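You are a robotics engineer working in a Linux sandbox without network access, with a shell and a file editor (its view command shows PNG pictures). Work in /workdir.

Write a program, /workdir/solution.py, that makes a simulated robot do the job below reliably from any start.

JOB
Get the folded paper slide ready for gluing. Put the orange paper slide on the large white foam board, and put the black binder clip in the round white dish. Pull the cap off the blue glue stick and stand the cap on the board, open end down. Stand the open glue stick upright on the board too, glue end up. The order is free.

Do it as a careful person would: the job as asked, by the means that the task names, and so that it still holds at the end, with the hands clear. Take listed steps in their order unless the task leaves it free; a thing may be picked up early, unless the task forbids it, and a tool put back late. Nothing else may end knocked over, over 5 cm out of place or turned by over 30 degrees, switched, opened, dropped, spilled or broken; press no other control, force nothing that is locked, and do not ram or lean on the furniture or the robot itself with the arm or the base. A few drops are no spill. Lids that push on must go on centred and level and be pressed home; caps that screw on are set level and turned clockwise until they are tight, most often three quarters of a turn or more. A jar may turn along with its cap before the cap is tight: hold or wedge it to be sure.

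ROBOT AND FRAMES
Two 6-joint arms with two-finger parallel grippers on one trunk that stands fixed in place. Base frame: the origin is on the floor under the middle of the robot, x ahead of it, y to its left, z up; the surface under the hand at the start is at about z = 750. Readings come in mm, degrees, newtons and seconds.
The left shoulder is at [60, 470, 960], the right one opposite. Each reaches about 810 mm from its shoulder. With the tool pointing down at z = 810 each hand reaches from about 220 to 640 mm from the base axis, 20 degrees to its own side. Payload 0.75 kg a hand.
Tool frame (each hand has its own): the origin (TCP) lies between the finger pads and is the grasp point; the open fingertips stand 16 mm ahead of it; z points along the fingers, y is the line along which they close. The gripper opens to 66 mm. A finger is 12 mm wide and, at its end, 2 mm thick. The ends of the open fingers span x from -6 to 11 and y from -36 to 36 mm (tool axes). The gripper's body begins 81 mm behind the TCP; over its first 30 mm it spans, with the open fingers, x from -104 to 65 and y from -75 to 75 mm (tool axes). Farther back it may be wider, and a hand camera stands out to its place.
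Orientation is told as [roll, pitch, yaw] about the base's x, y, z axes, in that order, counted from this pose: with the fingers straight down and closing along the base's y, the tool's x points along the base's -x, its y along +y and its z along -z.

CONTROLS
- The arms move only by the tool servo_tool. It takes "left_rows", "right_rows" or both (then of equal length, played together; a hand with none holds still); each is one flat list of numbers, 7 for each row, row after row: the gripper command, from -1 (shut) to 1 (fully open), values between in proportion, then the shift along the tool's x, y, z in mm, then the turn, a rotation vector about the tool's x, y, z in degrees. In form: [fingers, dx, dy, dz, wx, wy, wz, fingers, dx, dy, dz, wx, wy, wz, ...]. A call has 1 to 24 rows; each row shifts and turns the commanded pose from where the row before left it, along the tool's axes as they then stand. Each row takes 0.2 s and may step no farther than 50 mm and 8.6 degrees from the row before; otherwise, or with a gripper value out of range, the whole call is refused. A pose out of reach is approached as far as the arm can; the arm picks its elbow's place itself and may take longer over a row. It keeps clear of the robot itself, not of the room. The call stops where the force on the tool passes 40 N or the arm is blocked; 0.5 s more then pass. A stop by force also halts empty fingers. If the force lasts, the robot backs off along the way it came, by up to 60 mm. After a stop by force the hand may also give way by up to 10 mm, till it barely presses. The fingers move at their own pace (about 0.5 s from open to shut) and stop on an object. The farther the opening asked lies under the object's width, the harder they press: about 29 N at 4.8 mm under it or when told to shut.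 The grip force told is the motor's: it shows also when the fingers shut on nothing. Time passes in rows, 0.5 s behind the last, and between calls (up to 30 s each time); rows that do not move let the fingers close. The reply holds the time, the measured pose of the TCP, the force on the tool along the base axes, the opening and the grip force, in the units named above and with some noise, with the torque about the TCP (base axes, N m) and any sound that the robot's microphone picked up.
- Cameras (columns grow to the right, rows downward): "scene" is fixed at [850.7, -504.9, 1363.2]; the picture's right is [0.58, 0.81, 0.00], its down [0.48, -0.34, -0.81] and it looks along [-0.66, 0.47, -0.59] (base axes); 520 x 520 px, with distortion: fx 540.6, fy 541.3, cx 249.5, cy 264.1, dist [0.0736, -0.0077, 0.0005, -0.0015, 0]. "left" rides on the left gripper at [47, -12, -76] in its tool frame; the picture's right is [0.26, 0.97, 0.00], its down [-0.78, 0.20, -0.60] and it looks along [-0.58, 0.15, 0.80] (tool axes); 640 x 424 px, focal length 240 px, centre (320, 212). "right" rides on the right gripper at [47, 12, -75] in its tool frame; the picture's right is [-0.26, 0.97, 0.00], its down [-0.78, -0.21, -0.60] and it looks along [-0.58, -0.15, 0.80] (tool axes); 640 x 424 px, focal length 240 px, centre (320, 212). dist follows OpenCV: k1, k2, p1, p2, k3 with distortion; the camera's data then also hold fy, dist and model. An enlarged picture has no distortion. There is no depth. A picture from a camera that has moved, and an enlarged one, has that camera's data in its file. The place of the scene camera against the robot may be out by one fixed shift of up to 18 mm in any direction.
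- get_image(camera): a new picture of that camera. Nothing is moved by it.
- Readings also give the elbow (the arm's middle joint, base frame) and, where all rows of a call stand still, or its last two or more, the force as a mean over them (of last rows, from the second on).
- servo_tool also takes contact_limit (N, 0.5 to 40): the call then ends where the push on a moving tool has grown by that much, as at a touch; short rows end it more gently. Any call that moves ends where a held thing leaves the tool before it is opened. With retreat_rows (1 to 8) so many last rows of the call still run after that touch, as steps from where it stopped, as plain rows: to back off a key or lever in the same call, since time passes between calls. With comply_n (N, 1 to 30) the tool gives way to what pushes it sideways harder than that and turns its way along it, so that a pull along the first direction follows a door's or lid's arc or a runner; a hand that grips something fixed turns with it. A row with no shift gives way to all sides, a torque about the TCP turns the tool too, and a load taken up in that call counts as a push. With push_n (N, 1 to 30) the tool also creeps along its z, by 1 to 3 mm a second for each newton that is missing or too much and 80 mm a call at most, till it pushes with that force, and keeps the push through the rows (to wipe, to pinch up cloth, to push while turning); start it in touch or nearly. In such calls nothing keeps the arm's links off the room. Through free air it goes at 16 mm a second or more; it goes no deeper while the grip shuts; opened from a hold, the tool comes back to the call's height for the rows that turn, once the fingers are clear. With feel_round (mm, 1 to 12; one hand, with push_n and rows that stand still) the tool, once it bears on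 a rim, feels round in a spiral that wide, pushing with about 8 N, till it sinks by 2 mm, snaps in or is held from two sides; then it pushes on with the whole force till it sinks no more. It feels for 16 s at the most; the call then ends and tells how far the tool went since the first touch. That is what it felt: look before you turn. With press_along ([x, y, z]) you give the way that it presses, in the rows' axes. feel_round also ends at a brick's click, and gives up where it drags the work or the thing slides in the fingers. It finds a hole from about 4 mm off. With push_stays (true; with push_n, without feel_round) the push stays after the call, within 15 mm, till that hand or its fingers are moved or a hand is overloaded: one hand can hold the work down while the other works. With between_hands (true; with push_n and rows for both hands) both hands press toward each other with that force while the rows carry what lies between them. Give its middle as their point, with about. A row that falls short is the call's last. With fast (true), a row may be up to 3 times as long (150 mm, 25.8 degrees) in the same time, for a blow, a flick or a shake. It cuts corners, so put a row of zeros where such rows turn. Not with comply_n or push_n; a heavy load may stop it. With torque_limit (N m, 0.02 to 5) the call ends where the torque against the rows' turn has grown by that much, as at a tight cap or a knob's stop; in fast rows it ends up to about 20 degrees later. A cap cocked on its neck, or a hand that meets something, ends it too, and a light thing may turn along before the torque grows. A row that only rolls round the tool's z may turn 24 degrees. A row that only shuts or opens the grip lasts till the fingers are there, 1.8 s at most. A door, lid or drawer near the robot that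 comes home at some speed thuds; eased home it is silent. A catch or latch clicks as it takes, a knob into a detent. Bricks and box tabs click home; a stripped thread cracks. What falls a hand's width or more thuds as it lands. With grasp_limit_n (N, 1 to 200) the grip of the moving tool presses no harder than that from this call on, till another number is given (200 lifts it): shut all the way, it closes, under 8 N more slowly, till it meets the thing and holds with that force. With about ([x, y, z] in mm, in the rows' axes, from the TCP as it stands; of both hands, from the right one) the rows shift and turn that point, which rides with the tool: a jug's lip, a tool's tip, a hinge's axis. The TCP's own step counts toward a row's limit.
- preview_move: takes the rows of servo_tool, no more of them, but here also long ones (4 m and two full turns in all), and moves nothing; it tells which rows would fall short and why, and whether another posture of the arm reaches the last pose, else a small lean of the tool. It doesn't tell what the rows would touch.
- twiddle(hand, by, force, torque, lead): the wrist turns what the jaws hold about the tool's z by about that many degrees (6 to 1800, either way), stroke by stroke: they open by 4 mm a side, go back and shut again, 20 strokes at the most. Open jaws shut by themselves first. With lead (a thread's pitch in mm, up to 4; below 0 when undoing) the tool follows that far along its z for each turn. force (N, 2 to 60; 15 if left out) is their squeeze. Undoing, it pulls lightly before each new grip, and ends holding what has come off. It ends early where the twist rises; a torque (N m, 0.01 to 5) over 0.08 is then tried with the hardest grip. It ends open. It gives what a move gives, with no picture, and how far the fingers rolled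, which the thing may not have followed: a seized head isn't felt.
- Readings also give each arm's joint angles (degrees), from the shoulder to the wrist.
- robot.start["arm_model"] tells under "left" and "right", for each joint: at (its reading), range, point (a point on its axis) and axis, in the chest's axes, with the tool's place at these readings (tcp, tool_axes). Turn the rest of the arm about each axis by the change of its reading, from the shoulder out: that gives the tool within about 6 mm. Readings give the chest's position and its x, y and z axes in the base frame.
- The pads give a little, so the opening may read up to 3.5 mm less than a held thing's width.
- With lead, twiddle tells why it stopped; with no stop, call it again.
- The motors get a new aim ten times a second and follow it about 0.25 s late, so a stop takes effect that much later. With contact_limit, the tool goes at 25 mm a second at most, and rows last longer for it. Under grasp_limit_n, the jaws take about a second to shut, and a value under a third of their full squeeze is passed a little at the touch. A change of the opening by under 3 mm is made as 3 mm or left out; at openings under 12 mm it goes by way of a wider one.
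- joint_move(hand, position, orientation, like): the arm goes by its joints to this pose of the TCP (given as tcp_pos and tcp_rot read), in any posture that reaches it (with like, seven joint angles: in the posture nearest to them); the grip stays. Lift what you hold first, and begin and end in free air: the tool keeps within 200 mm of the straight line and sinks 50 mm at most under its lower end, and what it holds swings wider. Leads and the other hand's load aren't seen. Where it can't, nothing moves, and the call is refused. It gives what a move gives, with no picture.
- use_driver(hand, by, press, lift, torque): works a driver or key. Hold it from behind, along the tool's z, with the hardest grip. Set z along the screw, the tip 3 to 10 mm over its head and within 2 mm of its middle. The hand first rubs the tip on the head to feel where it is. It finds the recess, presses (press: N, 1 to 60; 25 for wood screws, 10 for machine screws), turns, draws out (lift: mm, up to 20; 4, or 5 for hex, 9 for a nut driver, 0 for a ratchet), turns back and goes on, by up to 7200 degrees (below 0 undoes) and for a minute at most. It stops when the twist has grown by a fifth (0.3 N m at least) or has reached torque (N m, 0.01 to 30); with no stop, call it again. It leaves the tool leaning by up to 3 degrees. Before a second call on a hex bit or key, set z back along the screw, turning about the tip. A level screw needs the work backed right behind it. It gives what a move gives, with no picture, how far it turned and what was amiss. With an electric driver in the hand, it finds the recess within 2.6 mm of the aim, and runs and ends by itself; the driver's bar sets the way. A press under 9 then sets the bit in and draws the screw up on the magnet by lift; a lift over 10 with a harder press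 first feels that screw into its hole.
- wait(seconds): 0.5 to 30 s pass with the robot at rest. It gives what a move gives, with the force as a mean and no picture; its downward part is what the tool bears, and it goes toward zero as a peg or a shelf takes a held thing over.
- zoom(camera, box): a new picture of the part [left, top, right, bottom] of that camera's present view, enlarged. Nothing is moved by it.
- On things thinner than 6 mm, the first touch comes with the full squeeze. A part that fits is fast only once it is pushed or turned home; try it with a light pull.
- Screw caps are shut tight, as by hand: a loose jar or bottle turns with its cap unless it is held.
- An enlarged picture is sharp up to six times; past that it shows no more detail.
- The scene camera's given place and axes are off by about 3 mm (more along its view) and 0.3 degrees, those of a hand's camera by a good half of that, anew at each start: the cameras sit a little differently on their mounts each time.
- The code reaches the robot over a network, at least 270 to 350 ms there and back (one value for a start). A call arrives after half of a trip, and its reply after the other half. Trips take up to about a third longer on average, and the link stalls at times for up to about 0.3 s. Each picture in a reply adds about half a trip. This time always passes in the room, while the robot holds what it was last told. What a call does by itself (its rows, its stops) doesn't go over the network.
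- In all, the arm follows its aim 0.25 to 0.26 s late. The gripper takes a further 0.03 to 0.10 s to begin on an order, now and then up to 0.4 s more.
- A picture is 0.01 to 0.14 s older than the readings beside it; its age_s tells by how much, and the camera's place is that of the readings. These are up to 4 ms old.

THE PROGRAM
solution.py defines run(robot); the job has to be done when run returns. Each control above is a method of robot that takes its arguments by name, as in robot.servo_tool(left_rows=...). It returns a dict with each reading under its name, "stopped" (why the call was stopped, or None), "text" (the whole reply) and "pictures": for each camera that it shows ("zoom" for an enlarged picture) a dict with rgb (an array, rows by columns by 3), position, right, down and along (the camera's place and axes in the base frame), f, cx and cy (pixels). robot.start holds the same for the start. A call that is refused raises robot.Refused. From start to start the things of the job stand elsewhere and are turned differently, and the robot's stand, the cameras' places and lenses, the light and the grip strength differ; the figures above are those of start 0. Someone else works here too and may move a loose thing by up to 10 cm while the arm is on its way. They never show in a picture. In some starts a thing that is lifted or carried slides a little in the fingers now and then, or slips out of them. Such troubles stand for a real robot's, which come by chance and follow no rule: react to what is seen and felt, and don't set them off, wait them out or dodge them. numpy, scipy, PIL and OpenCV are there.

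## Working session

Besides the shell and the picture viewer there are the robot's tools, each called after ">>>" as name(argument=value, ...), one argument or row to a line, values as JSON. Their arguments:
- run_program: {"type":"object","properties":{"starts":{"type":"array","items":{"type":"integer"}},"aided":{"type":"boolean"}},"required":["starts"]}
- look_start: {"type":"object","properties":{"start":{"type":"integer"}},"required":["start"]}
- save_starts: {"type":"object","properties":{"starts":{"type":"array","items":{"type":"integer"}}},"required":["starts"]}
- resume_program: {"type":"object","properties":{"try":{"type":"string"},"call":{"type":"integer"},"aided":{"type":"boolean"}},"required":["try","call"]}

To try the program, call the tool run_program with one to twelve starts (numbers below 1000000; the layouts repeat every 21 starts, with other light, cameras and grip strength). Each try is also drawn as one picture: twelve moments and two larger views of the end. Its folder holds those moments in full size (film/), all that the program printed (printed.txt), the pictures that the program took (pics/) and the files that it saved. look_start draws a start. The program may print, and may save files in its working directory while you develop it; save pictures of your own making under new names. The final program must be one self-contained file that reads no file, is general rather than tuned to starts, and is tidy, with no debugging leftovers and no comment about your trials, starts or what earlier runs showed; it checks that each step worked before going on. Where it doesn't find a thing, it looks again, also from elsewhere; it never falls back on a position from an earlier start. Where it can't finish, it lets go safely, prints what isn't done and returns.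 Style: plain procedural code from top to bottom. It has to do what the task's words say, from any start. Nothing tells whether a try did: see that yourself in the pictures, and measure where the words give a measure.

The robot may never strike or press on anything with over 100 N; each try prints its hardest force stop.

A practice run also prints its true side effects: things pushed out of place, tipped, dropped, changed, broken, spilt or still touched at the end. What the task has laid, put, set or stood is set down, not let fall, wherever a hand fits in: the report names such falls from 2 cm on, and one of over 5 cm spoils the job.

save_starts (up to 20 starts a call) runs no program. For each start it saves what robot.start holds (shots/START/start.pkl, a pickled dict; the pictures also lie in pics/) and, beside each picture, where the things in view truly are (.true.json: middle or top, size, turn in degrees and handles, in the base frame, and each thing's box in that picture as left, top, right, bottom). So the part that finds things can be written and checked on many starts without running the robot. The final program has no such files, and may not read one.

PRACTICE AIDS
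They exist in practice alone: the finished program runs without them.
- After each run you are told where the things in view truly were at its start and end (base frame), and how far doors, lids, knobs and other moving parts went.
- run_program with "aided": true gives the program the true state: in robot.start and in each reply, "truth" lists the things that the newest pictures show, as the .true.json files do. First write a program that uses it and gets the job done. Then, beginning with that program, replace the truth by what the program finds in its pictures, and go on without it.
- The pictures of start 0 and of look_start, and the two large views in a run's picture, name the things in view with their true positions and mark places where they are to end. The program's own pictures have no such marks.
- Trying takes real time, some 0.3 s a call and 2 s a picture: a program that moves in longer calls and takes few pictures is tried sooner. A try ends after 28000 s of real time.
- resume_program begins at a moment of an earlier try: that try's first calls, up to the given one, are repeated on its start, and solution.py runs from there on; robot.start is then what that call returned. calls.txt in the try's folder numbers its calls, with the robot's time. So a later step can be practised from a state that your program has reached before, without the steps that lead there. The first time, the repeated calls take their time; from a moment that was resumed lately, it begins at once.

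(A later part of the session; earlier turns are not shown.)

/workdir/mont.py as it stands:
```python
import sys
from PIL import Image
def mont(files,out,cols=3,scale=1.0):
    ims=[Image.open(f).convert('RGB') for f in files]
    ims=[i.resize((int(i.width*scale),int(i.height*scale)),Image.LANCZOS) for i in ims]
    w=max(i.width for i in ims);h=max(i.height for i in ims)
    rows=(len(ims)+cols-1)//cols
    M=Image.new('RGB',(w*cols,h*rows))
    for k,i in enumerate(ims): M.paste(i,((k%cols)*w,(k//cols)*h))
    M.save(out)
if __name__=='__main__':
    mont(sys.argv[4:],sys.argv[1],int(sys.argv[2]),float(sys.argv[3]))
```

>>> run_program(
  starts=[5014,5036,5058,5080,5102,5124,5146,5168],
)

```text
start 5014: the program ran to its end; ended at 472 s after 248 calls; force stops 0; side effects: none; picture: runs/031_start5014/film.png
truly, at the start (base frame, mm): paper slide middle [506.0, 13.0, 761.0], its own corners [[450.0, 58.0, 758.0], [435.0, 23.0, 758.0], [544.0, -18.0, 750.0], [555.0, 7.0, 750.0]], 75% lying open; foam base board top [320.0, 150.0, 755.0], turned -90.0 degrees; binder clip middle [496.0, -61.0, 758.0], turned 68.0 degrees; ramekin middle [257.0, -283.0, 773.0], turned 39.0 degrees; glue stick middle [380.0, -80.0, 791.0], turned -90.0 degrees; glue stick cap middle [380.0, -80.0, 822.0], turned -90.0 degrees; foam base board middle [320.0, 150.0, 752.0], turned -90.0 degrees; blue glue stick knob middle [380.0, -80.0, 756.0], turned to -0.0 degrees (shut 0.0, open 720.0); black binder clip upper wire middle [498.0, -55.0, 766.0], turned to -0.0 degrees (shut 0.0, open 160.0); black binder clip jaw middle [495.0, -63.0, 758.0], turned to -0.0 degrees (shut 0.0, open 38.0); paper swim ring middle [543.0, -152.0, 750.0], its own corners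 [[532.0, -141.0, 750.0], [532.0, -163.0, 750.0], [554.0, -163.0, 750.0], [554.0, -141.0, 750.0]], 100% lying open; paper swim ring middle [435.0, -365.0, 750.0], its own corners [[424.0, -354.0, 750.0], [424.0, -376.0, 750.0], [446.0, -376.0, 750.0], [446.0, -354.0, 750.0]], 100% lying open; paper air bed middle [546.0, -148.0, 750.0], its own corners [[530.0, -143.0, 750.0], [536.0, -162.0, 750.0], [566.0, -151.0, 750.0], [560.0, -133.0, 750.0]], 100% lying open; black binder clip lower wire middle [501.0, -50.0, 751.0], turned to -0.0 degrees (shut 0.0, open 160.0); wooden parasol stand middle [500.0, -395.0, 763.0], turned -90.0 degrees; paper parasol middle [612.0, -176.0, 774.0], turned -75.0 degrees
truly, at the end (base frame, mm): paper slide middle [331.0, 200.0, 766.0], its own corners [[273.0, 241.0, 763.0], [260.0, 205.0, 763.0], [371.0, 171.0, 755.0], [380.0, 197.0, 755.0]], 74% lying open; foam base board top [320.0, 150.0, 755.0], turned -90.0 degrees; ramekin middle [257.0, -283.0, 773.0], turned 39.0 degrees; glue stick middle [324.0, 71.0, 796.0], turned -69.0 degrees; black binder clip upper wire middle [261.0, -274.0, 774.0], turned to -0.0 degrees (shut 0.0, open 160.0); black binder clip jaw middle [258.0, -282.0, 766.0], turned to -0.0 degrees (shut 0.0, open 38.0); paper swim ring middle [430.0, -435.0, 750.0], its own corners [[419.0, -424.0, 750.0], [419.0, -446.0, 750.0], [441.0, -446.0, 750.0], [441.0, -424.0, 750.0]], 100% lying open; black binder clip lower wire middle [263.0, -269.0, 759.0], turned to -0.0 degrees (shut 0.0, open 160.0); paper swim ring middle [435.0, -365.0, 750.0], its own corners [[424.0, -354.0, 750.0], [424.0, -376.0, 750.0], [446.0, -376.0, 750.0], [446.0, -354.0, 750.0]], 100% lying open; wooden parasol stand middle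 [500.0, -395.0, 763.0], turned -90.0 degrees; craft paper sheet middle [512.0, 435.0, 750.0], its own corners [[411.0, 514.0, 750.0], [403.0, 367.0, 750.0], [613.0, 355.0, 750.0], [621.0, 503.0, 750.0]], 100% lying open; foam base board middle [320.0, 150.0, 752.0], turned -90.0 degrees; glue stick cap middle [321.0, 120.0, 766.0], turned -71.0 degrees; hot glue rod middle [647.0, -552.0, 868.0], slid to 0.0 (shut 0.0, open 45.0); blue glue stick glue middle [324.0, 71.0, 805.0], slid to 0.0 (shut 0.0, open 8.0); glue gun switch middle [653.0, -591.0, 889.0], slid to 0.0 (shut 0.0, open 8.0)
truly, parts that move: blue glue stick knob turns from 0 (shut) to 720 (open) degrees: -0 at the start, -0 to -0 on the way, 0 at the end; black binder clip upper wire turns from 0 (shut) to 160 (open) degrees: -0 at the start, -0 to -0 on the way, -0 at the end; black binder clip jaw turns from 0 (shut) to 38 (open) degrees: -0 at the start, -0 to -0 on the way, -0 at the end; black binder clip lower wire turns from 0 (shut) to 160 (open) degrees: -0 at the start, -0 to 0.1 on the way, -0 at the end; hot glue rod slides from 0 (shut) to 45 (open) mm: 0 at the start, 0 to 0 on the way, 0 at the end; glue gun switch slides from 0 (shut) to 8 (open) mm: 0 at the start, 0 to 0 on the way, 0 at the end; blue glue stick glue slides from 0 (shut) to 8 (open) mm: 0 at the start, 0 to 0 on the way, 0 at the end
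all done

start 5036: the program ran to its end; ended at 482 s after 257 calls; force stops 0; side effects: none; picture: runs/031_start5036/film.png
truly, at the start (base frame, mm): paper slide middle [556.0, 63.0, 761.0], its own corners [[500.0, 108.0, 758.0], [485.0, 73.0, 758.0], [594.0, 32.0, 750.0], [605.0, 57.0, 750.0]], 75% lying open; foam base board top [370.0, 200.0, 755.0], turned -90.0 degrees; binder clip middle [553.0, -127.0, 758.0], turned 106.0 degrees; ramekin middle [390.0, -112.0, 773.0], turned -110.0 degrees; glue stick middle [430.0, -30.0, 791.0], turned -90.0 degrees; glue stick cap middle [430.0, -30.0, 822.0], turned -90.0 degrees; foam base board middle [370.0, 200.0, 752.0], turned -90.0 degrees; blue glue stick knob middle [430.0, -30.0, 756.0], turned to -0.0 degrees (shut 0.0, open 720.0); black binder clip jaw middle [554.0, -129.0, 758.0], turned to -0.0 degrees (shut 0.0, open 38.0); black binder clip lower wire middle [550.0, -116.0, 751.0], turned to -0.0 degrees (shut 0.0, open 160.0); paper swim ring middle [485.0, -315.0, 750.0], its own corners [[474.0, -304.0, 750.0], [474.0, -326.0, 750.0], [496.0, -326.0, 750.0], [496.0, -304.0, 750.0]], 100% lying open; paper swim ring middle [593.0, -102.0, 750.0], its own corners [[582.0, -91.0, 750.0], [582.0, -113.0, 750.0], [604.0, -113.0, 750.0], [604.0, -91.0, 750.0]], 100% lying open; paper air bed middle [596.0, -98.0, 750.0], its own corners [[580.0, -93.0, 750.0], [586.0, -112.0, 750.0], [616.0, -101.0, 750.0], [610.0, -83.0, 750.0]], 100% lying open; paper swim ring middle [480.0, -385.0, 750.0], its own corners [[469.0, -374.0, 750.0], [469.0, -396.0, 750.0], [491.0, -396.0, 750.0], [491.0, -374.0, 750.0]], 100% lying open; wooden parasol stand middle [550.0, -345.0, 763.0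], turned -90.0 degrees; paper parasol middle [662.0, -126.0, 774.0], turned -75.0 degrees
truly, at the end (base frame, mm): paper slide middle [378.0, 252.0, 766.0], its own corners [[319.0, 293.0, 763.0], [307.0, 256.0, 763.0], [418.0, 224.0, 755.0], [427.0, 250.0, 755.0]], 74% lying open; foam base board top [370.0, 200.0, 755.0], turned -90.0 degrees; ramekin middle [390.0, -112.0, 773.0], turned -110.0 degrees; glue stick middle [372.0, 118.0, 796.0], turned -90.0 degrees; paper swim ring middle [480.0, -385.0, 750.0], its own corners [[469.0, -374.0, 750.0], [469.0, -396.0, 750.0], [491.0, -396.0, 750.0], [491.0, -374.0, 750.0]], 100% lying open; paper swim ring middle [485.0, -315.0, 750.0], its own corners [[474.0, -304.0, 750.0], [474.0, -326.0, 750.0], [496.0, -326.0, 750.0], [496.0, -304.0, 750.0]], 100% lying open; foam base board middle [370.0, 200.0, 752.0], turned -90.0 degrees; glue stick cap middle [371.0, 176.0, 766.0], turned -90.0 degrees; wooden parasol stand middle [550.0, -345.0, 763.0], turned -90.0 degrees; craft paper sheet middle [562.0, 485.0, 750.0], its own corners [[461.0, 564.0, 750.0], [453.0, 417.0, 750.0], [663.0, 405.0, 750.0], [671.0, 553.0, 750.0]], 100% lying open; blue glue stick glue middle [372.0, 118.0, 805.0], slid to 0.0 (shut 0.0, open 8.0); blue glue stick knob middle [372.0, 118.0, 761.0], turned to 0.5 degrees (shut 0.0, open 720.0); hot glue rod middle [697.0, -502.0, 868.0], slid to 0.0 (shut 0.0, open 45.0); craft paper sheet middle [565.0, 655.0, 750.0], its own corners [[458.0, 725.0, 751.0], [463.0, 577.0, 750.0], [673.0, 585.0, 750.0], [667.0, 732.0, 750.0]], 100% lying open; glue gun switch middle [703.0, -541.0, 889.0], slid to 0.0 (shut 0.0, open 8.0)
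truly, parts that move: blue glue stick knob turns from 0 (shut) to 720 (open) degrees: -0 at the start, -0 to 0.5 on the way, 0.5 at the end; black binder clip jaw turns from 0 (shut) to 38 (open) degrees: -0 at the start, -0 to -0 on the way, -0 at the end; black binder clip lower wire turns from 0 (shut) to 160 (open) degrees: -0 at the start, -0 to 0.1 on the way, -0 at the end; black binder clip upper wire turns from 0 (shut) to 160 (open) degrees: -0 at the start, -0 to -0 on the way, -0 at the end; hot glue rod slides from 0 (shut) to 45 (open) mm: 0 at the start, 0 to 0 on the way, 0 at the end; glue gun switch slides from 0 (shut) to 8 (open) mm: 0 at the start, 0 to 0 on the way, 0 at the end; blue glue stick glue slides from 0 (shut) to 8 (open) mm: 0 at the start, 0 to 0 on the way, 0 at the end
all done

start 5058: the program ran to its end; ended at 499 s after 256 calls; force stops 0; side effects: none; picture: runs/031_start5058/film.png
truly, at the start (base frame, mm): paper slide middle [506.0, 63.0, 761.0], its own corners [[450.0, 108.0, 758.0], [435.0, 73.0, 758.0], [544.0, 32.0, 750.0], [555.0, 57.0, 750.0]], 75% lying open; foam base board top [320.0, 200.0, 755.0], turned -90.0 degrees; binder clip middle [539.0, 0.0, 758.0], turned 22.0 degrees; ramekin middle [382.0, -182.0, 773.0], turned -102.0 degrees; glue stick middle [380.0, -30.0, 791.0], turned -90.0 degrees; glue stick cap middle [380.0, -30.0, 822.0], turned -90.0 degrees; foam base board middle [320.0, 200.0, 752.0], turned -90.0 degrees; blue glue stick knob middle [380.0, -30.0, 756.0], turned to -0.0 degrees (shut 0.0, open 720.0); paper swim ring middle [435.0, -315.0, 750.0], its own corners [[424.0, -304.0, 750.0], [424.0, -326.0, 750.0], [446.0, -326.0, 750.0], [446.0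, -304.0, 750.0]], 100% lying open; paper swim ring middle [543.0, -102.0, 750.0], its own corners [[532.0, -91.0, 750.0], [532.0, -113.0, 750.0], [554.0, -113.0, 750.0], [554.0, -91.0, 750.0]], 100% lying open; black binder clip upper wire middle [545.0, 2.0, 766.0], turned to -0.0 degrees (shut 0.0, open 160.0); paper air bed middle [546.0, -98.0, 750.0], its own corners [[530.0, -93.0, 750.0], [536.0, -112.0, 750.0], [566.0, -101.0, 750.0], [560.0, -83.0, 750.0]], 100% lying open; black binder clip jaw middle [537.0, -1.0, 758.0], turned to -0.0 degrees (shut 0.0, open 38.0); black binder clip lower wire middle [550.0, 4.0, 751.0], turned to -0.0 degrees (shut 0.0, open 160.0)
truly, at the end (base frame, mm): paper slide middle [331.0, 250.0, 765.0], its own corners [[271.0, 290.0, 763.0], [259.0, 253.0, 763.0], [371.0, 221.0, 755.0], [380.0, 248.0, 755.0]], 74% lying open; foam base board top [321.0, 200.0, 755.0], turned -90.0 degrees; binder clip middle [382.0, -181.0, 766.0], turned 21.0 degrees; ramekin middle [382.0, -182.0, 773.0], turned -102.0 degrees; glue stick middle [325.0, 119.0, 796.0], turned -69.0 degrees; paper swim ring middle [430.0, -385.0, 750.0], its own corners [[419.0, -374.0, 750.0], [419.0, -396.0, 750.0], [441.0, -396.0, 750.0], [441.0, -374.0, 750.0]], 100% lying open; paper swim ring middle [435.0, -315.0, 750.0], its own corners [[424.0, -304.0, 750.0], [424.0, -326.0, 750.0], [446.0, -326.0, 750.0], [446.0, -304.0, 750.0]], 100% lying open; wooden parasol stand middle [500.0, -345.0, 763.0], turned -90.0 degrees; craft paper sheet middle [512.0, 485.0, 750.0], its own corners [[411.0, 564.0, 750.0], [403.0, 417.0, 750.0], [613.0, 406.0, 750.0], [621.0, 553.0, 750.0]], 100% lying open; foam base board middle [321.0, 200.0, 752.0], turned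 -90.0 degrees; black binder clip upper wire middle [388.0, -179.0, 774.0], turned to -0.0 degrees (shut 0.0, open 160.0); black binder clip jaw middle [380.0, -182.0, 766.0], turned to -0.0 degrees (shut 0.0, open 38.0); glue stick cap middle [321.0, 169.0, 766.0], turned -71.0 degrees; blue glue stick glue middle [325.0, 119.0, 805.0], slid to 0.0 (shut 0.0, open 8.0); hot glue rod middle [647.0, -502.0, 868.0], slid to 0.0 (shut 0.0, open 45.0); blue glue stick knob middle [325.0, 119.0, 761.0], turned to 0.0 degrees (shut 0.0, open 720.0)
truly, parts that move: blue glue stick knob turns from 0 (shut) to 720 (open) degrees: -0 at the start, -0 to -0 on the way, 0 at the end; black binder clip upper wire turns from 0 (shut) to 160 (open) degrees: -0 at the start, -0 to -0 on the way, -0 at the end; black binder clip jaw turns from 0 (shut) to 38 (open) degrees: -0 at the start, -0 to -0 on the way, -0 at the end; black binder clip lower wire turns from 0 (shut) to 160 (open) degrees: -0 at the start, -0 to 0.1 on the way, -0 at the end; hot glue rod slides from 0 (shut) to 45 (open) mm: 0 at the start, 0 to 0 on the way, 0 at the end; glue gun switch slides from 0 (shut) to 8 (open) mm: 0 at the start, 0 to 0 on the way, 0 at the end; glue gun trigger slides from 0 (shut) to 10 (open) mm: -0 at the start, -0 to -0 on the way, -0 at the end; blue glue stick glue slides from 0 (shut) to 8 (open) mm: 0 at the start, 0 to 0 on the way, 0 at the end
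all done

start 5080: the program ran to its end; ended at 466 s after 238 calls; force stops 0; side effects: none; picture: runs/031_start5080/film.png
truly, at the start (base frame, mm): paper slide middle [506.0, 13.0, 761.0], its own corners [[450.0, 58.0, 758.0], [435.0, 23.0, 758.0], [544.0, -18.0, 750.0], [555.0, 7.0, 750.0]], 75% lying open; foam base board top [320.0, 150.0, 755.0], turned -90.0 degrees; binder clip middle [468.0, -43.0, 758.0], turned -10.0 degrees; ramekin middle [344.0, -171.0, 773.0], turned -81.0 degrees; glue stick middle [380.0, -80.0, 791.0], turned -90.0 degrees; glue stick cap middle [380.0, -80.0, 822.0], turned -90.0 degrees; foam base board middle [320.0, 150.0, 752.0], turned -90.0 degrees; blue glue stick knob middle [380.0, -80.0, 756.0], turned to -0.0 degrees (shut 0.0, open 720.0); black binder clip upper wire middle [474.0, -44.0, 766.0], turned to -0.0 degrees (shut 0.0, open 160.0); black binder clip jaw middle [466.0, -43.0, 758.0], turned to -0.0 degrees (shut 0.0, open 38.0); black binder clip lower wire middle [480.0, -45.0, 751.0], turned to -0.0 degrees (shut 0.0, open 160.0); paper swim ring middle [543.0, -152.0, 750.0], its own corners [[532.0, -141.0, 750.0], [532.0, -163.0, 750.0], [554.0, -163.0, 750.0], [554.0, -141.0, 750.0]], 100% lying open; paper air bed middle [546.0, -148.0, 750.0], its own corners [[530.0, -143.0, 750.0], [536.0, -162.0, 750.0], [566.0, -151.0, 750.0], [560.0, -133.0, 750.0]], 100% lying open; paper swim ring middle [435.0, -365.0, 750.0], its own corners [[424.0, -354.0, 750.0], [424.0, -376.0, 750.0], [446.0, -376.0, 750.0], [446.0, -354.0, 750.0]], 100% lying open; paper pool middle [619.0, 235.0, 767.0], turned -80.0 degrees; paper parasol middle [612.0, -176.0, 774.0], turned -75.0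 degrees
truly, at the end (base frame, mm): paper slide middle [332.0, 199.0, 766.0], its own corners [[273.0, 240.0, 763.0], [261.0, 204.0, 763.0], [372.0, 170.0, 755.0], [381.0, 197.0, 755.0]], 73% lying open; foam base board top [321.0, 148.0, 755.0], turned -90.0 degrees; binder clip middle [341.0, -171.0, 766.0], turned -10.0 degrees; ramekin middle [344.0, -171.0, 773.0], turned -81.0 degrees; glue stick middle [323.0, 69.0, 796.0], turned -90.0 degrees; paper swim ring middle [430.0, -435.0, 750.0], its own corners [[419.0, -424.0, 750.0], [419.0, -446.0, 750.0], [441.0, -446.0, 750.0], [441.0, -424.0, 750.0]], 100% lying open; paper swim ring middle [435.0, -365.0, 750.0], its own corners [[424.0, -354.0, 750.0], [424.0, -376.0, 750.0], [446.0, -376.0, 750.0], [446.0, -354.0, 750.0]], 100% lying open; wooden parasol stand middle [500.0, -395.0, 763.0], turned -90.0 degrees; craft paper sheet middle [512.0, 435.0, 750.0], its own corners [[411.0, 514.0, 750.0], [403.0, 367.0, 750.0], [613.0, 355.0, 750.0], [621.0, 503.0, 750.0]], 100% lying open; black binder clip upper wire middle [348.0, -172.0, 774.0], turned to -0.0 degrees (shut 0.0, open 160.0); black binder clip jaw middle [339.0, -171.0, 766.0], turned to -0.0 degrees (shut 0.0, open 38.0); foam base board middle [321.0, 148.0, 752.0], turned -90.0 degrees; glue stick cap middle [323.0, 122.0, 766.0], turned -91.0 degrees; hot glue rod middle [647.0, -552.0, 868.0], slid to 0.0 (shut 0.0, open 45.0); blue glue stick glue middle [323.0, 69.0, 805.0], slid to -0.0 (shut 0.0, open 8.0); glue gun switch middle [653.0, -591.0, 889.0], slid to 0.0 (shut 0.0, open 8.0)
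truly, parts that move: blue glue stick knob turns from 0 (shut) to 720 (open) degrees: -0 at the start, -0 to -0 on the way, -0 at the end; black binder clip upper wire turns from 0 (shut) to 160 (open) degrees: -0 at the start, -0 to -0 on the way, -0 at the end; black binder clip jaw turns from 0 (shut) to 38 (open) degrees: -0 at the start, -0 to -0 on the way, -0 at the end; black binder clip lower wire turns from 0 (shut) to 160 (open) degrees: -0 at the start, -0 to 0.1 on the way, -0 at the end; glue gun switch slides from 0 (shut) to 8 (open) mm: 0 at the start, 0 to 0 on the way, 0 at the end; hot glue rod slides from 0 (shut) to 45 (open) mm: 0 at the start, 0 to 0 on the way, 0 at the end; blue glue stick glue slides from 0 (shut) to 8 (open) mm: -0 at the start, -0 to -0 on the way, -0 at the end
all done

start 5102: the program ran to its end; ended at 469 s after 248 calls; force stops 0; side effects: none; picture: runs/031_start5102/film.png
truly, at the start (base frame, mm): paper slide middle [556.0, 13.0, 761.0], its own corners [[500.0, 58.0, 758.0], [485.0, 23.0, 758.0], [594.0, -18.0, 750.0], [605.0, 7.0, 750.0]], 75% lying open; foam base board top [370.0, 150.0, 755.0], turned -90.0 degrees; binder clip middle [523.0, -59.0, 758.0], turned 119.0 degrees; ramekin middle [378.0, -190.0, 773.0], turned -43.0 degrees; glue stick middle [430.0, -80.0, 791.0], turned -90.0 degrees; foam base board middle [370.0, 150.0, 752.0], turned -90.0 degrees; glue stick cap middle [430.0, -80.0, 822.0], turned -90.0 degrees; blue glue stick knob middle [430.0, -80.0, 756.0], turned to -0.0 degrees (shut 0.0, open 720.0); black binder clip upper wire middle [520.0, -53.0, 766.0], turned to -0.0 degrees (shut 0.0, open 160.0); black binder clip lower wire middle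 [517.0, -49.0, 751.0], turned to -0.0 degrees (shut 0.0, open 160.0); black binder clip jaw middle [524.0, -61.0, 758.0], turned to -0.0 degrees (shut 0.0, open 38.0); paper swim ring middle [593.0, -152.0, 750.0], its own corners [[582.0, -141.0, 750.0], [582.0, -163.0, 750.0], [604.0, -163.0, 750.0], [604.0, -141.0, 750.0]], 100% lying open; paper air bed middle [596.0, -148.0, 750.0], its own corners [[580.0, -143.0, 750.0], [586.0, -162.0, 750.0], [616.0, -151.0, 750.0], [610.0, -133.0, 750.0]], 100% lying open; paper pool middle [669.0, 235.0, 767.0], turned -80.0 degrees; wooden parasol stand middle [550.0, -395.0, 763.0], turned -90.0 degrees
truly, at the end (base frame, mm): paper slide middle [376.0, 196.0, 765.0], its own corners [[318.0, 239.0, 763.0], [305.0, 203.0, 763.0], [416.0, 166.0, 755.0], [426.0, 192.0, 755.0]], 74% lying open; foam base board top [371.0, 150.0, 755.0], turned -90.0 degrees; binder clip middle [380.0, -195.0, 766.0], turned 122.0 degrees; ramekin middle [378.0, -190.0, 773.0], turned -43.0 degrees; glue stick middle [376.0, 75.0, 796.0], turned -70.0 degrees; paper swim ring middle [480.0, -435.0, 750.0], its own corners [[469.0, -424.0, 750.0], [469.0, -446.0, 750.0], [491.0, -446.0, 750.0], [491.0, -424.0, 750.0]], 100% lying open; paper swim ring middle [485.0, -365.0, 750.0], its own corners [[474.0, -354.0, 750.0], [474.0, -376.0, 750.0], [496.0, -376.0, 750.0], [496.0, -354.0, 750.0]], 100% lying open; black binder clip upper wire middle [377.0, -190.0, 774.0], turned to -0.0 degrees (shut 0.0, open 160.0); black binder clip jaw middle [381.0, -197.0, 766.0], turned to -0.0 degrees (shut 0.0, open 38.0); wooden parasol stand middle [550.0, -395.0, 763.0], turned -90.0 degrees; craft paper sheet middle [562.0, 435.0, 750.0], its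 own corners [[461.0, 514.0, 750.0], [453.0, 367.0, 750.0], [663.0, 355.0, 750.0], [671.0, 503.0, 750.0]], 100% lying open; foam base board middle [371.0, 150.0, 752.0], turned -90.0 degrees; glue stick cap middle [373.0, 120.0, 766.0], turned -69.0 degrees; craft paper sheet middle [565.0, 605.0, 750.0], its own corners [[458.0, 675.0, 751.0], [463.0, 527.0, 750.0], [673.0, 535.0, 750.0], [667.0, 682.0, 750.0]], 100% lying open; blue glue stick glue middle [376.0, 75.0, 805.0], slid to 0.0 (shut 0.0, open 8.0); blue glue stick knob middle [376.0, 75.0, 761.0], turned to 0.1 degrees (shut 0.0, open 720.0)
truly, parts that move: blue glue stick knob turns from 0 (shut) to 720 (open) degrees: -0 at the start, -0 to 0.1 on the way, 0.1 at the end; black binder clip upper wire turns from 0 (shut) to 160 (open) degrees: -0 at the start, -0 to -0 on the way, -0 at the end; black binder clip lower wire turns from 0 (shut) to 160 (open) degrees: -0 at the start, -0 to 0.1 on the way, -0 at the end; black binder clip jaw turns from 0 (shut) to 38 (open) degrees: -0 at the start, -0 to -0 on the way, -0 at the end; blue glue stick glue slides from 0 (shut) to 8 (open) mm: 0 at the start, 0 to 0 on the way, 0 at the end
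all done

start 5124: the program ran to its end; ended at 461 s after 251 calls; force stops 0; side effects: none; picture: runs/031_start5124/film.png
truly, at the start (base frame, mm): paper slide middle [506.0, 63.0, 761.0], its own corners [[450.0, 108.0, 758.0], [435.0, 73.0, 758.0], [544.0, 32.0, 750.0], [555.0, 57.0, 750.0]], 75% lying open; foam base board top [320.0, 200.0, 755.0], turned -90.0 degrees; binder clip middle [502.0, -120.0, 758.0], turned -15.0 degrees; ramekin middle [345.0, -339.0, 773.0], turned -60.0 degrees; glue stick middle [380.0, -30.0, 791.0], turned -90.0 degrees; glue stick cap middle [380.0, -30.0, 822.0], turned -90.0 degrees; foam base board middle [320.0, 200.0, 752.0], turned -90.0 degrees; blue glue stick knob middle [380.0, -30.0, 756.0], turned to -0.0 degrees (shut 0.0, open 720.0); black binder clip upper wire middle [508.0, -122.0, 766.0], turned to -0.0 degrees (shut 0.0, open 160.0); black binder clip jaw middle [500.0, -120.0, 758.0], turned to -0.0 degrees (shut 0.0, open 38.0); black binder clip lower wire middle [514.0, -123.0, 751.0], turned to -0.0 degrees (shut 0.0, open 160.0); paper air bed middle [546.0, -98.0, 750.0], its own corners [[530.0, -93.0, 750.0], [536.0, -112.0, 750.0], [566.0, -101.0, 750.0], [560.0, -83.0, 750.0]], 100% lying open; paper swim ring middle [543.0, -102.0, 750.0], its own corners [[532.0, -91.0, 750.0], [532.0, -113.0, 750.0], [554.0, -113.0, 750.0], [554.0, -91.0, 750.0]], 100% lying open; paper swim ring middle [435.0, -315.0, 750.0], its own corners [[424.0, -304.0, 750.0], [424.0, -326.0, 750.0], [446.0, -326.0, 750.0], [446.0, -304.0, 750.0]], 100% lying open; paper pool middle [619.0, 285.0, 767.0], turned -80.0 degrees; paper swim ring middle [430.0, -385.0, 750.0], its own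 corners [[419.0, -374.0, 750.0], [419.0, -396.0, 750.0], [441.0, -396.0, 750.0], [441.0, -374.0, 750.0]], 100% lying open
truly, at the end (base frame, mm): paper slide middle [335.0, 250.0, 766.0], its own corners [[276.0, 291.0, 763.0], [263.0, 254.0, 763.0], [375.0, 221.0, 755.0], [384.0, 248.0, 755.0]], 74% lying open; foam base board top [322.0, 199.0, 755.0], turned -90.0 degrees; binder clip middle [349.0, -340.0, 766.0], turned -15.0 degrees; ramekin middle [345.0, -339.0, 773.0], turned -60.0 degrees; glue stick middle [328.0, 116.0, 796.0], turned -89.0 degrees; black binder clip upper wire middle [355.0, -342.0, 774.0], turned to -0.0 degrees (shut 0.0, open 160.0); black binder clip jaw middle [347.0, -340.0, 766.0], turned to -0.0 degrees (shut 0.0, open 38.0); paper swim ring middle [430.0, -385.0, 750.0], its own corners [[419.0, -374.0, 750.0], [419.0, -396.0, 750.0], [441.0, -396.0, 750.0], [441.0, -374.0, 750.0]], 100% lying open; paper swim ring middle [435.0, -315.0, 750.0], its own corners [[424.0, -304.0, 750.0], [424.0, -326.0, 750.0], [446.0, -326.0, 750.0], [446.0, -304.0, 750.0]], 100% lying open; wooden parasol stand middle [500.0, -345.0, 763.0], turned -90.0 degrees; craft paper sheet middle [512.0, 485.0, 750.0], its own corners [[411.0, 564.0, 750.0], [403.0, 417.0, 750.0], [613.0, 405.0, 750.0], [621.0, 553.0, 750.0]], 100% lying open; foam base board middle [322.0, 199.0, 752.0], turned -90.0 degrees; glue stick cap middle [319.0, 170.0, 766.0], turned -89.0 degrees; blue glue stick glue middle [328.0, 116.0, 805.0], slid to -0.0 (shut 0.0, open 8.0); hot glue rod middle [647.0, -502.0, 868.0], slid to 0.0 (shut 0.0, open 45.0); glue gun switch middle [653.0, -541.0, 889.0], slid to 0.0 (shut 0.0, open 8.0)
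truly, parts that move: blue glue stick knob turns from 0 (shut) to 720 (open) degrees: -0 at the start, -0 to 0.1 on the way, 0 at the end; black binder clip upper wire turns from 0 (shut) to 160 (open) degrees: -0 at the start, -0 to -0 on the way, -0 at the end; black binder clip jaw turns from 0 (shut) to 38 (open) degrees: -0 at the start, -0 to -0 on the way, -0 at the end; black binder clip lower wire turns from 0 (shut) to 160 (open) degrees: -0 at the start, -0 to 0.1 on the way, -0 at the end; hot glue rod slides from 0 (shut) to 45 (open) mm: 0 at the start, 0 to 0 on the way, 0 at the end; glue gun switch slides from 0 (shut) to 8 (open) mm: 0 at the start, 0 to 0 on the way, 0 at the end; glue gun trigger slides from 0 (shut) to 10 (open) mm: -0 at the start, -0 to -0 on the way, -0 at the end; blue glue stick glue slides from 0 (shut) to 8 (open) mm: -0 at the start, -0 to -0 on the way, -0 at the end
all done

start 5146: the program ran to its end; ended at 470 s after 257 calls; force stops 0; side effects: none; picture: runs/031_start5146/film.png
truly, at the start (base frame, mm): paper slide middle [556.0, 13.0, 761.0], its own corners [[500.0, 58.0, 758.0], [485.0, 23.0, 758.0], [594.0, -18.0, 750.0], [605.0, 7.0, 750.0]], 75% lying open; foam base board top [370.0, 150.0, 755.0], turned -90.0 degrees; binder clip middle [580.0, -67.0, 758.0], turned 158.0 degrees; ramekin middle [344.0, -186.0, 773.0], turned 91.0 degrees; glue stick middle [430.0, -80.0, 791.0], turned -90.0 degrees; glue stick cap middle [430.0, -80.0, 822.0], turned -90.0 degrees; foam base board middle [370.0, 150.0, 752.0], turned -90.0 degrees; blue glue stick knob middle [430.0, -80.0, 756.0], turned to -0.0 degrees (shut 0.0, open 720.0); paper swim ring middle [485.0, -365.0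, 750.0], its own corners [[474.0, -354.0, 750.0], [474.0, -376.0, 750.0], [496.0, -376.0, 750.0], [496.0, -354.0, 750.0]], 100% lying open; black binder clip upper wire middle [574.0, -65.0, 766.0], turned to -0.0 degrees (shut 0.0, open 160.0); paper swim ring middle [593.0, -152.0, 750.0], its own corners [[582.0, -141.0, 750.0], [582.0, -163.0, 750.0], [604.0, -163.0, 750.0], [604.0, -141.0, 750.0]], 100% lying open; paper air bed middle [596.0, -148.0, 750.0], its own corners [[580.0, -143.0, 750.0], [586.0, -162.0, 750.0], [616.0, -151.0, 750.0], [610.0, -133.0, 750.0]], 100% lying open; black binder clip jaw middle [582.0, -68.0, 758.0], turned to -0.0 degrees (shut 0.0, open 38.0); black binder clip lower wire middle [569.0, -63.0, 751.0], turned to -0.0 degrees (shut 0.0, open 160.0); paper swim ring middle [480.0, -435.0, 750.0], its own corners [[469.0, -424.0, 750.0], [469.0, -446.0, 750.0], [491.0, -446.0, 750.0], [491.0, -424.0, 750.0]], 100% lying open; paper parasol middle [662.0, -176.0, 774.0], turned -75.0 degrees
truly, at the end (base frame, mm): paper slide middle [379.0, 199.0, 766.0], its own corners [[320.0, 240.0, 763.0], [307.0, 204.0, 763.0], [418.0, 170.0, 755.0], [428.0, 197.0, 755.0]], 74% lying open; foam base board top [370.0, 149.0, 755.0], turned -90.0 degrees; binder clip middle [334.0, -186.0, 766.0], turned 163.0 degrees; ramekin middle [344.0, -186.0, 773.0], turned 91.0 degrees; glue stick middle [373.0, 69.0, 796.0], turned -70.0 degrees; paper swim ring middle [480.0, -435.0, 750.0], its own corners [[469.0, -424.0, 750.0], [469.0, -446.0, 750.0], [491.0, -446.0, 750.0], [491.0, -424.0, 750.0]], 100% lying open; paper swim ring middle [485.0, -365.0, 750.0], its own corners [[474.0, -354.0, 750.0], [474.0, -376.0, 750.0], [496.0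, -376.0, 750.0], [496.0, -354.0, 750.0]], 100% lying open; black binder clip upper wire middle [328.0, -184.0, 774.0], turned to -0.0 degrees (shut 0.0, open 160.0); black binder clip jaw middle [336.0, -187.0, 766.0], turned to -0.0 degrees (shut 0.0, open 38.0); black binder clip lower wire middle [323.0, -183.0, 759.0], turned to -0.0 degrees (shut 0.0, open 160.0); wooden parasol stand middle [550.0, -395.0, 763.0], turned -90.0 degrees; craft paper sheet middle [562.0, 435.0, 750.0], its own corners [[461.0, 514.0, 750.0], [453.0, 367.0, 750.0], [663.0, 355.0, 750.0], [671.0, 503.0, 750.0]], 100% lying open; foam base board middle [370.0, 149.0, 752.0], turned -90.0 degrees; glue stick cap middle [370.0, 119.0, 766.0], turned -70.0 degrees; blue glue stick glue middle [373.0, 69.0, 805.0], slid to -0.0 (shut 0.0, open 8.0); blue glue stick knob middle [373.0, 69.0, 761.0], turned to 0.0 degrees (shut 0.0, open 720.0)
truly, parts that move: blue glue stick knob turns from 0 (shut) to 720 (open) degrees: -0 at the start, -0 to -0 on the way, 0 at the end; black binder clip upper wire turns from 0 (shut) to 160 (open) degrees: -0 at the start, -0 to -0 on the way, -0 at the end; black binder clip jaw turns from 0 (shut) to 38 (open) degrees: -0 at the start, -0 to -0 on the way, -0 at the end; black binder clip lower wire turns from 0 (shut) to 160 (open) degrees: -0 at the start, -0 to 0.1 on the way, -0 at the end; blue glue stick glue slides from 0 (shut) to 8 (open) mm: -0 at the start, -0 to -0 on the way, -0 at the end
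all done

start 5168: the program ran to its end; ended at 498 s after 259 calls; force stops 0; side effects: none; picture: runs/031_start5168/film.png
truly, at the start (base frame, mm): paper slide middle [506.0, 63.0, 761.0], its own corners [[450.0, 108.0, 758.0], [435.0, 73.0, 758.0], [544.0, 32.0, 750.0], [555.0, 57.0, 750.0]], 75% lying open; foam base board top [320.0, 200.0, 755.0], turned -90.0 degrees; binder clip middle [499.0, -121.0, 758.0], turned -96.0 degrees; ramekin middle [275.0, -128.0, 773.0], turned 122.0 degrees; glue stick middle [380.0, -30.0, 791.0], turned -90.0 degrees; foam base board middle [320.0, 200.0, 752.0], turned -90.0 degrees; glue stick cap middle [380.0, -30.0, 822.0], turned -90.0 degrees; blue glue stick knob middle [380.0, -30.0, 756.0], turned to -0.0 degrees (shut 0.0, open 720.0); paper pool middle [619.0, 285.0, 767.0], turned -80.0 degrees; black binder clip jaw middle [499.0, -119.0, 758.0], turned to -0.0 degrees (shut 0.0, open 38.0); black binder clip upper wire middle [498.0, -128.0, 766.0], turned to -0.0 degrees (shut 0.0, open 160.0); paper air bed middle [546.0, -98.0, 750.0], its own corners [[530.0, -93.0, 750.0], [536.0, -112.0, 750.0], [566.0, -101.0, 750.0], [560.0, -83.0, 750.0]], 100% lying open; paper swim ring middle [543.0, -102.0, 750.0], its own corners [[532.0, -91.0, 750.0], [532.0, -113.0, 750.0], [554.0, -113.0, 750.0], [554.0, -91.0, 750.0]], 100% lying open; black binder clip lower wire middle [498.0, -133.0, 751.0], turned to -0.0 degrees (shut 0.0, open 160.0); coloured pencil middle [711.0, 101.0, 753.0], turned 3.0 degrees; coloured pencil middle [712.0, 93.0, 753.0], turned 3.0 degrees
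truly, at the end (base frame, mm): paper slide middle [331.0, 249.0, 766.0], its own corners [[273.0, 291.0, 763.0], [260.0, 255.0, 763.0], [370.0, 220.0, 755.0], [380.0, 246.0, 755.0]], 74% lying open; foam base board top [321.0, 200.0, 755.0], turned -90.0 degrees; binder clip middle [278.0, -128.0, 766.0], turned -96.0 degrees; ramekin middle [276.0, -128.0, 773.0], turned 121.0 degrees; glue stick middle [329.0, 118.0, 796.0], turned -86.0 degrees; paper swim ring middle [430.0, -385.0, 750.0], its own corners [[419.0, -374.0, 750.0], [419.0, -396.0, 750.0], [441.0, -396.0, 750.0], [441.0, -374.0, 750.0]], 100% lying open; paper swim ring middle [435.0, -315.0, 750.0], its own corners [[424.0, -304.0, 750.0], [424.0, -326.0, 750.0], [446.0, -326.0, 750.0], [446.0, -304.0, 750.0]], 100% lying open; wooden parasol stand middle [500.0, -345.0, 763.0], turned -90.0 degrees; craft paper sheet middle [512.0, 485.0, 750.0], its own corners [[411.0, 564.0, 750.0], [403.0, 417.0, 750.0], [613.0, 405.0, 750.0], [621.0, 553.0, 750.0]], 100% lying open; foam base board middle [321.0, 200.0, 752.0], turned -90.0 degrees; glue stick cap middle [321.0, 170.0, 766.0], turned -88.0 degrees; black binder clip upper wire middle [278.0, -135.0, 774.0], turned to -0.0 degrees (shut 0.0, open 160.0); blue glue stick glue middle [329.0, 118.0, 805.0], slid to -0.0 (shut 0.0, open 8.0); black binder clip lower wire middle [277.0, -140.0, 759.0], turned to -0.0 degrees (shut 0.0, open 160.0); black binder clip jaw middle [279.0, -126.0, 766.0], turned to -0.0 degrees (shut 0.0, open 38.0); hot glue rod middle [647.0, -502.0, 868.0], slid to 0.0 (shut 0.0, open 45.0)
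truly, parts that move: blue glue stick knob turns from 0 (shut) to 720 (open) degrees: -0 at the start, -0 to -0 on the way, 0 at the end; black binder clip jaw turns from 0 (shut) to 38 (open) degrees: -0 at the start, -0 to -0 on the way, -0 at the end; black binder clip upper wire turns from 0 (shut) to 160 (open) degrees: -0 at the start, -0 to -0 on the way, -0 at the end; black binder clip lower wire turns from 0 (shut) to 160 (open) degrees: -0 at the start, -0 to 0.1 on the way, -0 at the end; hot glue rod slides from 0 (shut) to 45 (open) mm: 0 at the start, 0 to 0 on the way, 0 at the end; glue gun switch slides from 0 (shut) to 8 (open) mm: 0 at the start, 0 to 0 on the way, 0 at the end; glue gun trigger slides from 0 (shut) to 10 (open) mm: -0 at the start, -0 to -0 on the way, -0 at the end; blue glue stick glue slides from 0 (shut) to 8 (open) mm: -0 at the start, -0 to -0 on the way, -0 at the end
all done
```

```bash
cd /workdir; P=runs/031_start5036/pics; python3 mont.py /tmp/m.png 2 0.8 $(ls $P/*right.png | tail -1) $(ls $P/*scene.png | tail -1)
```

```text
(no output)
```

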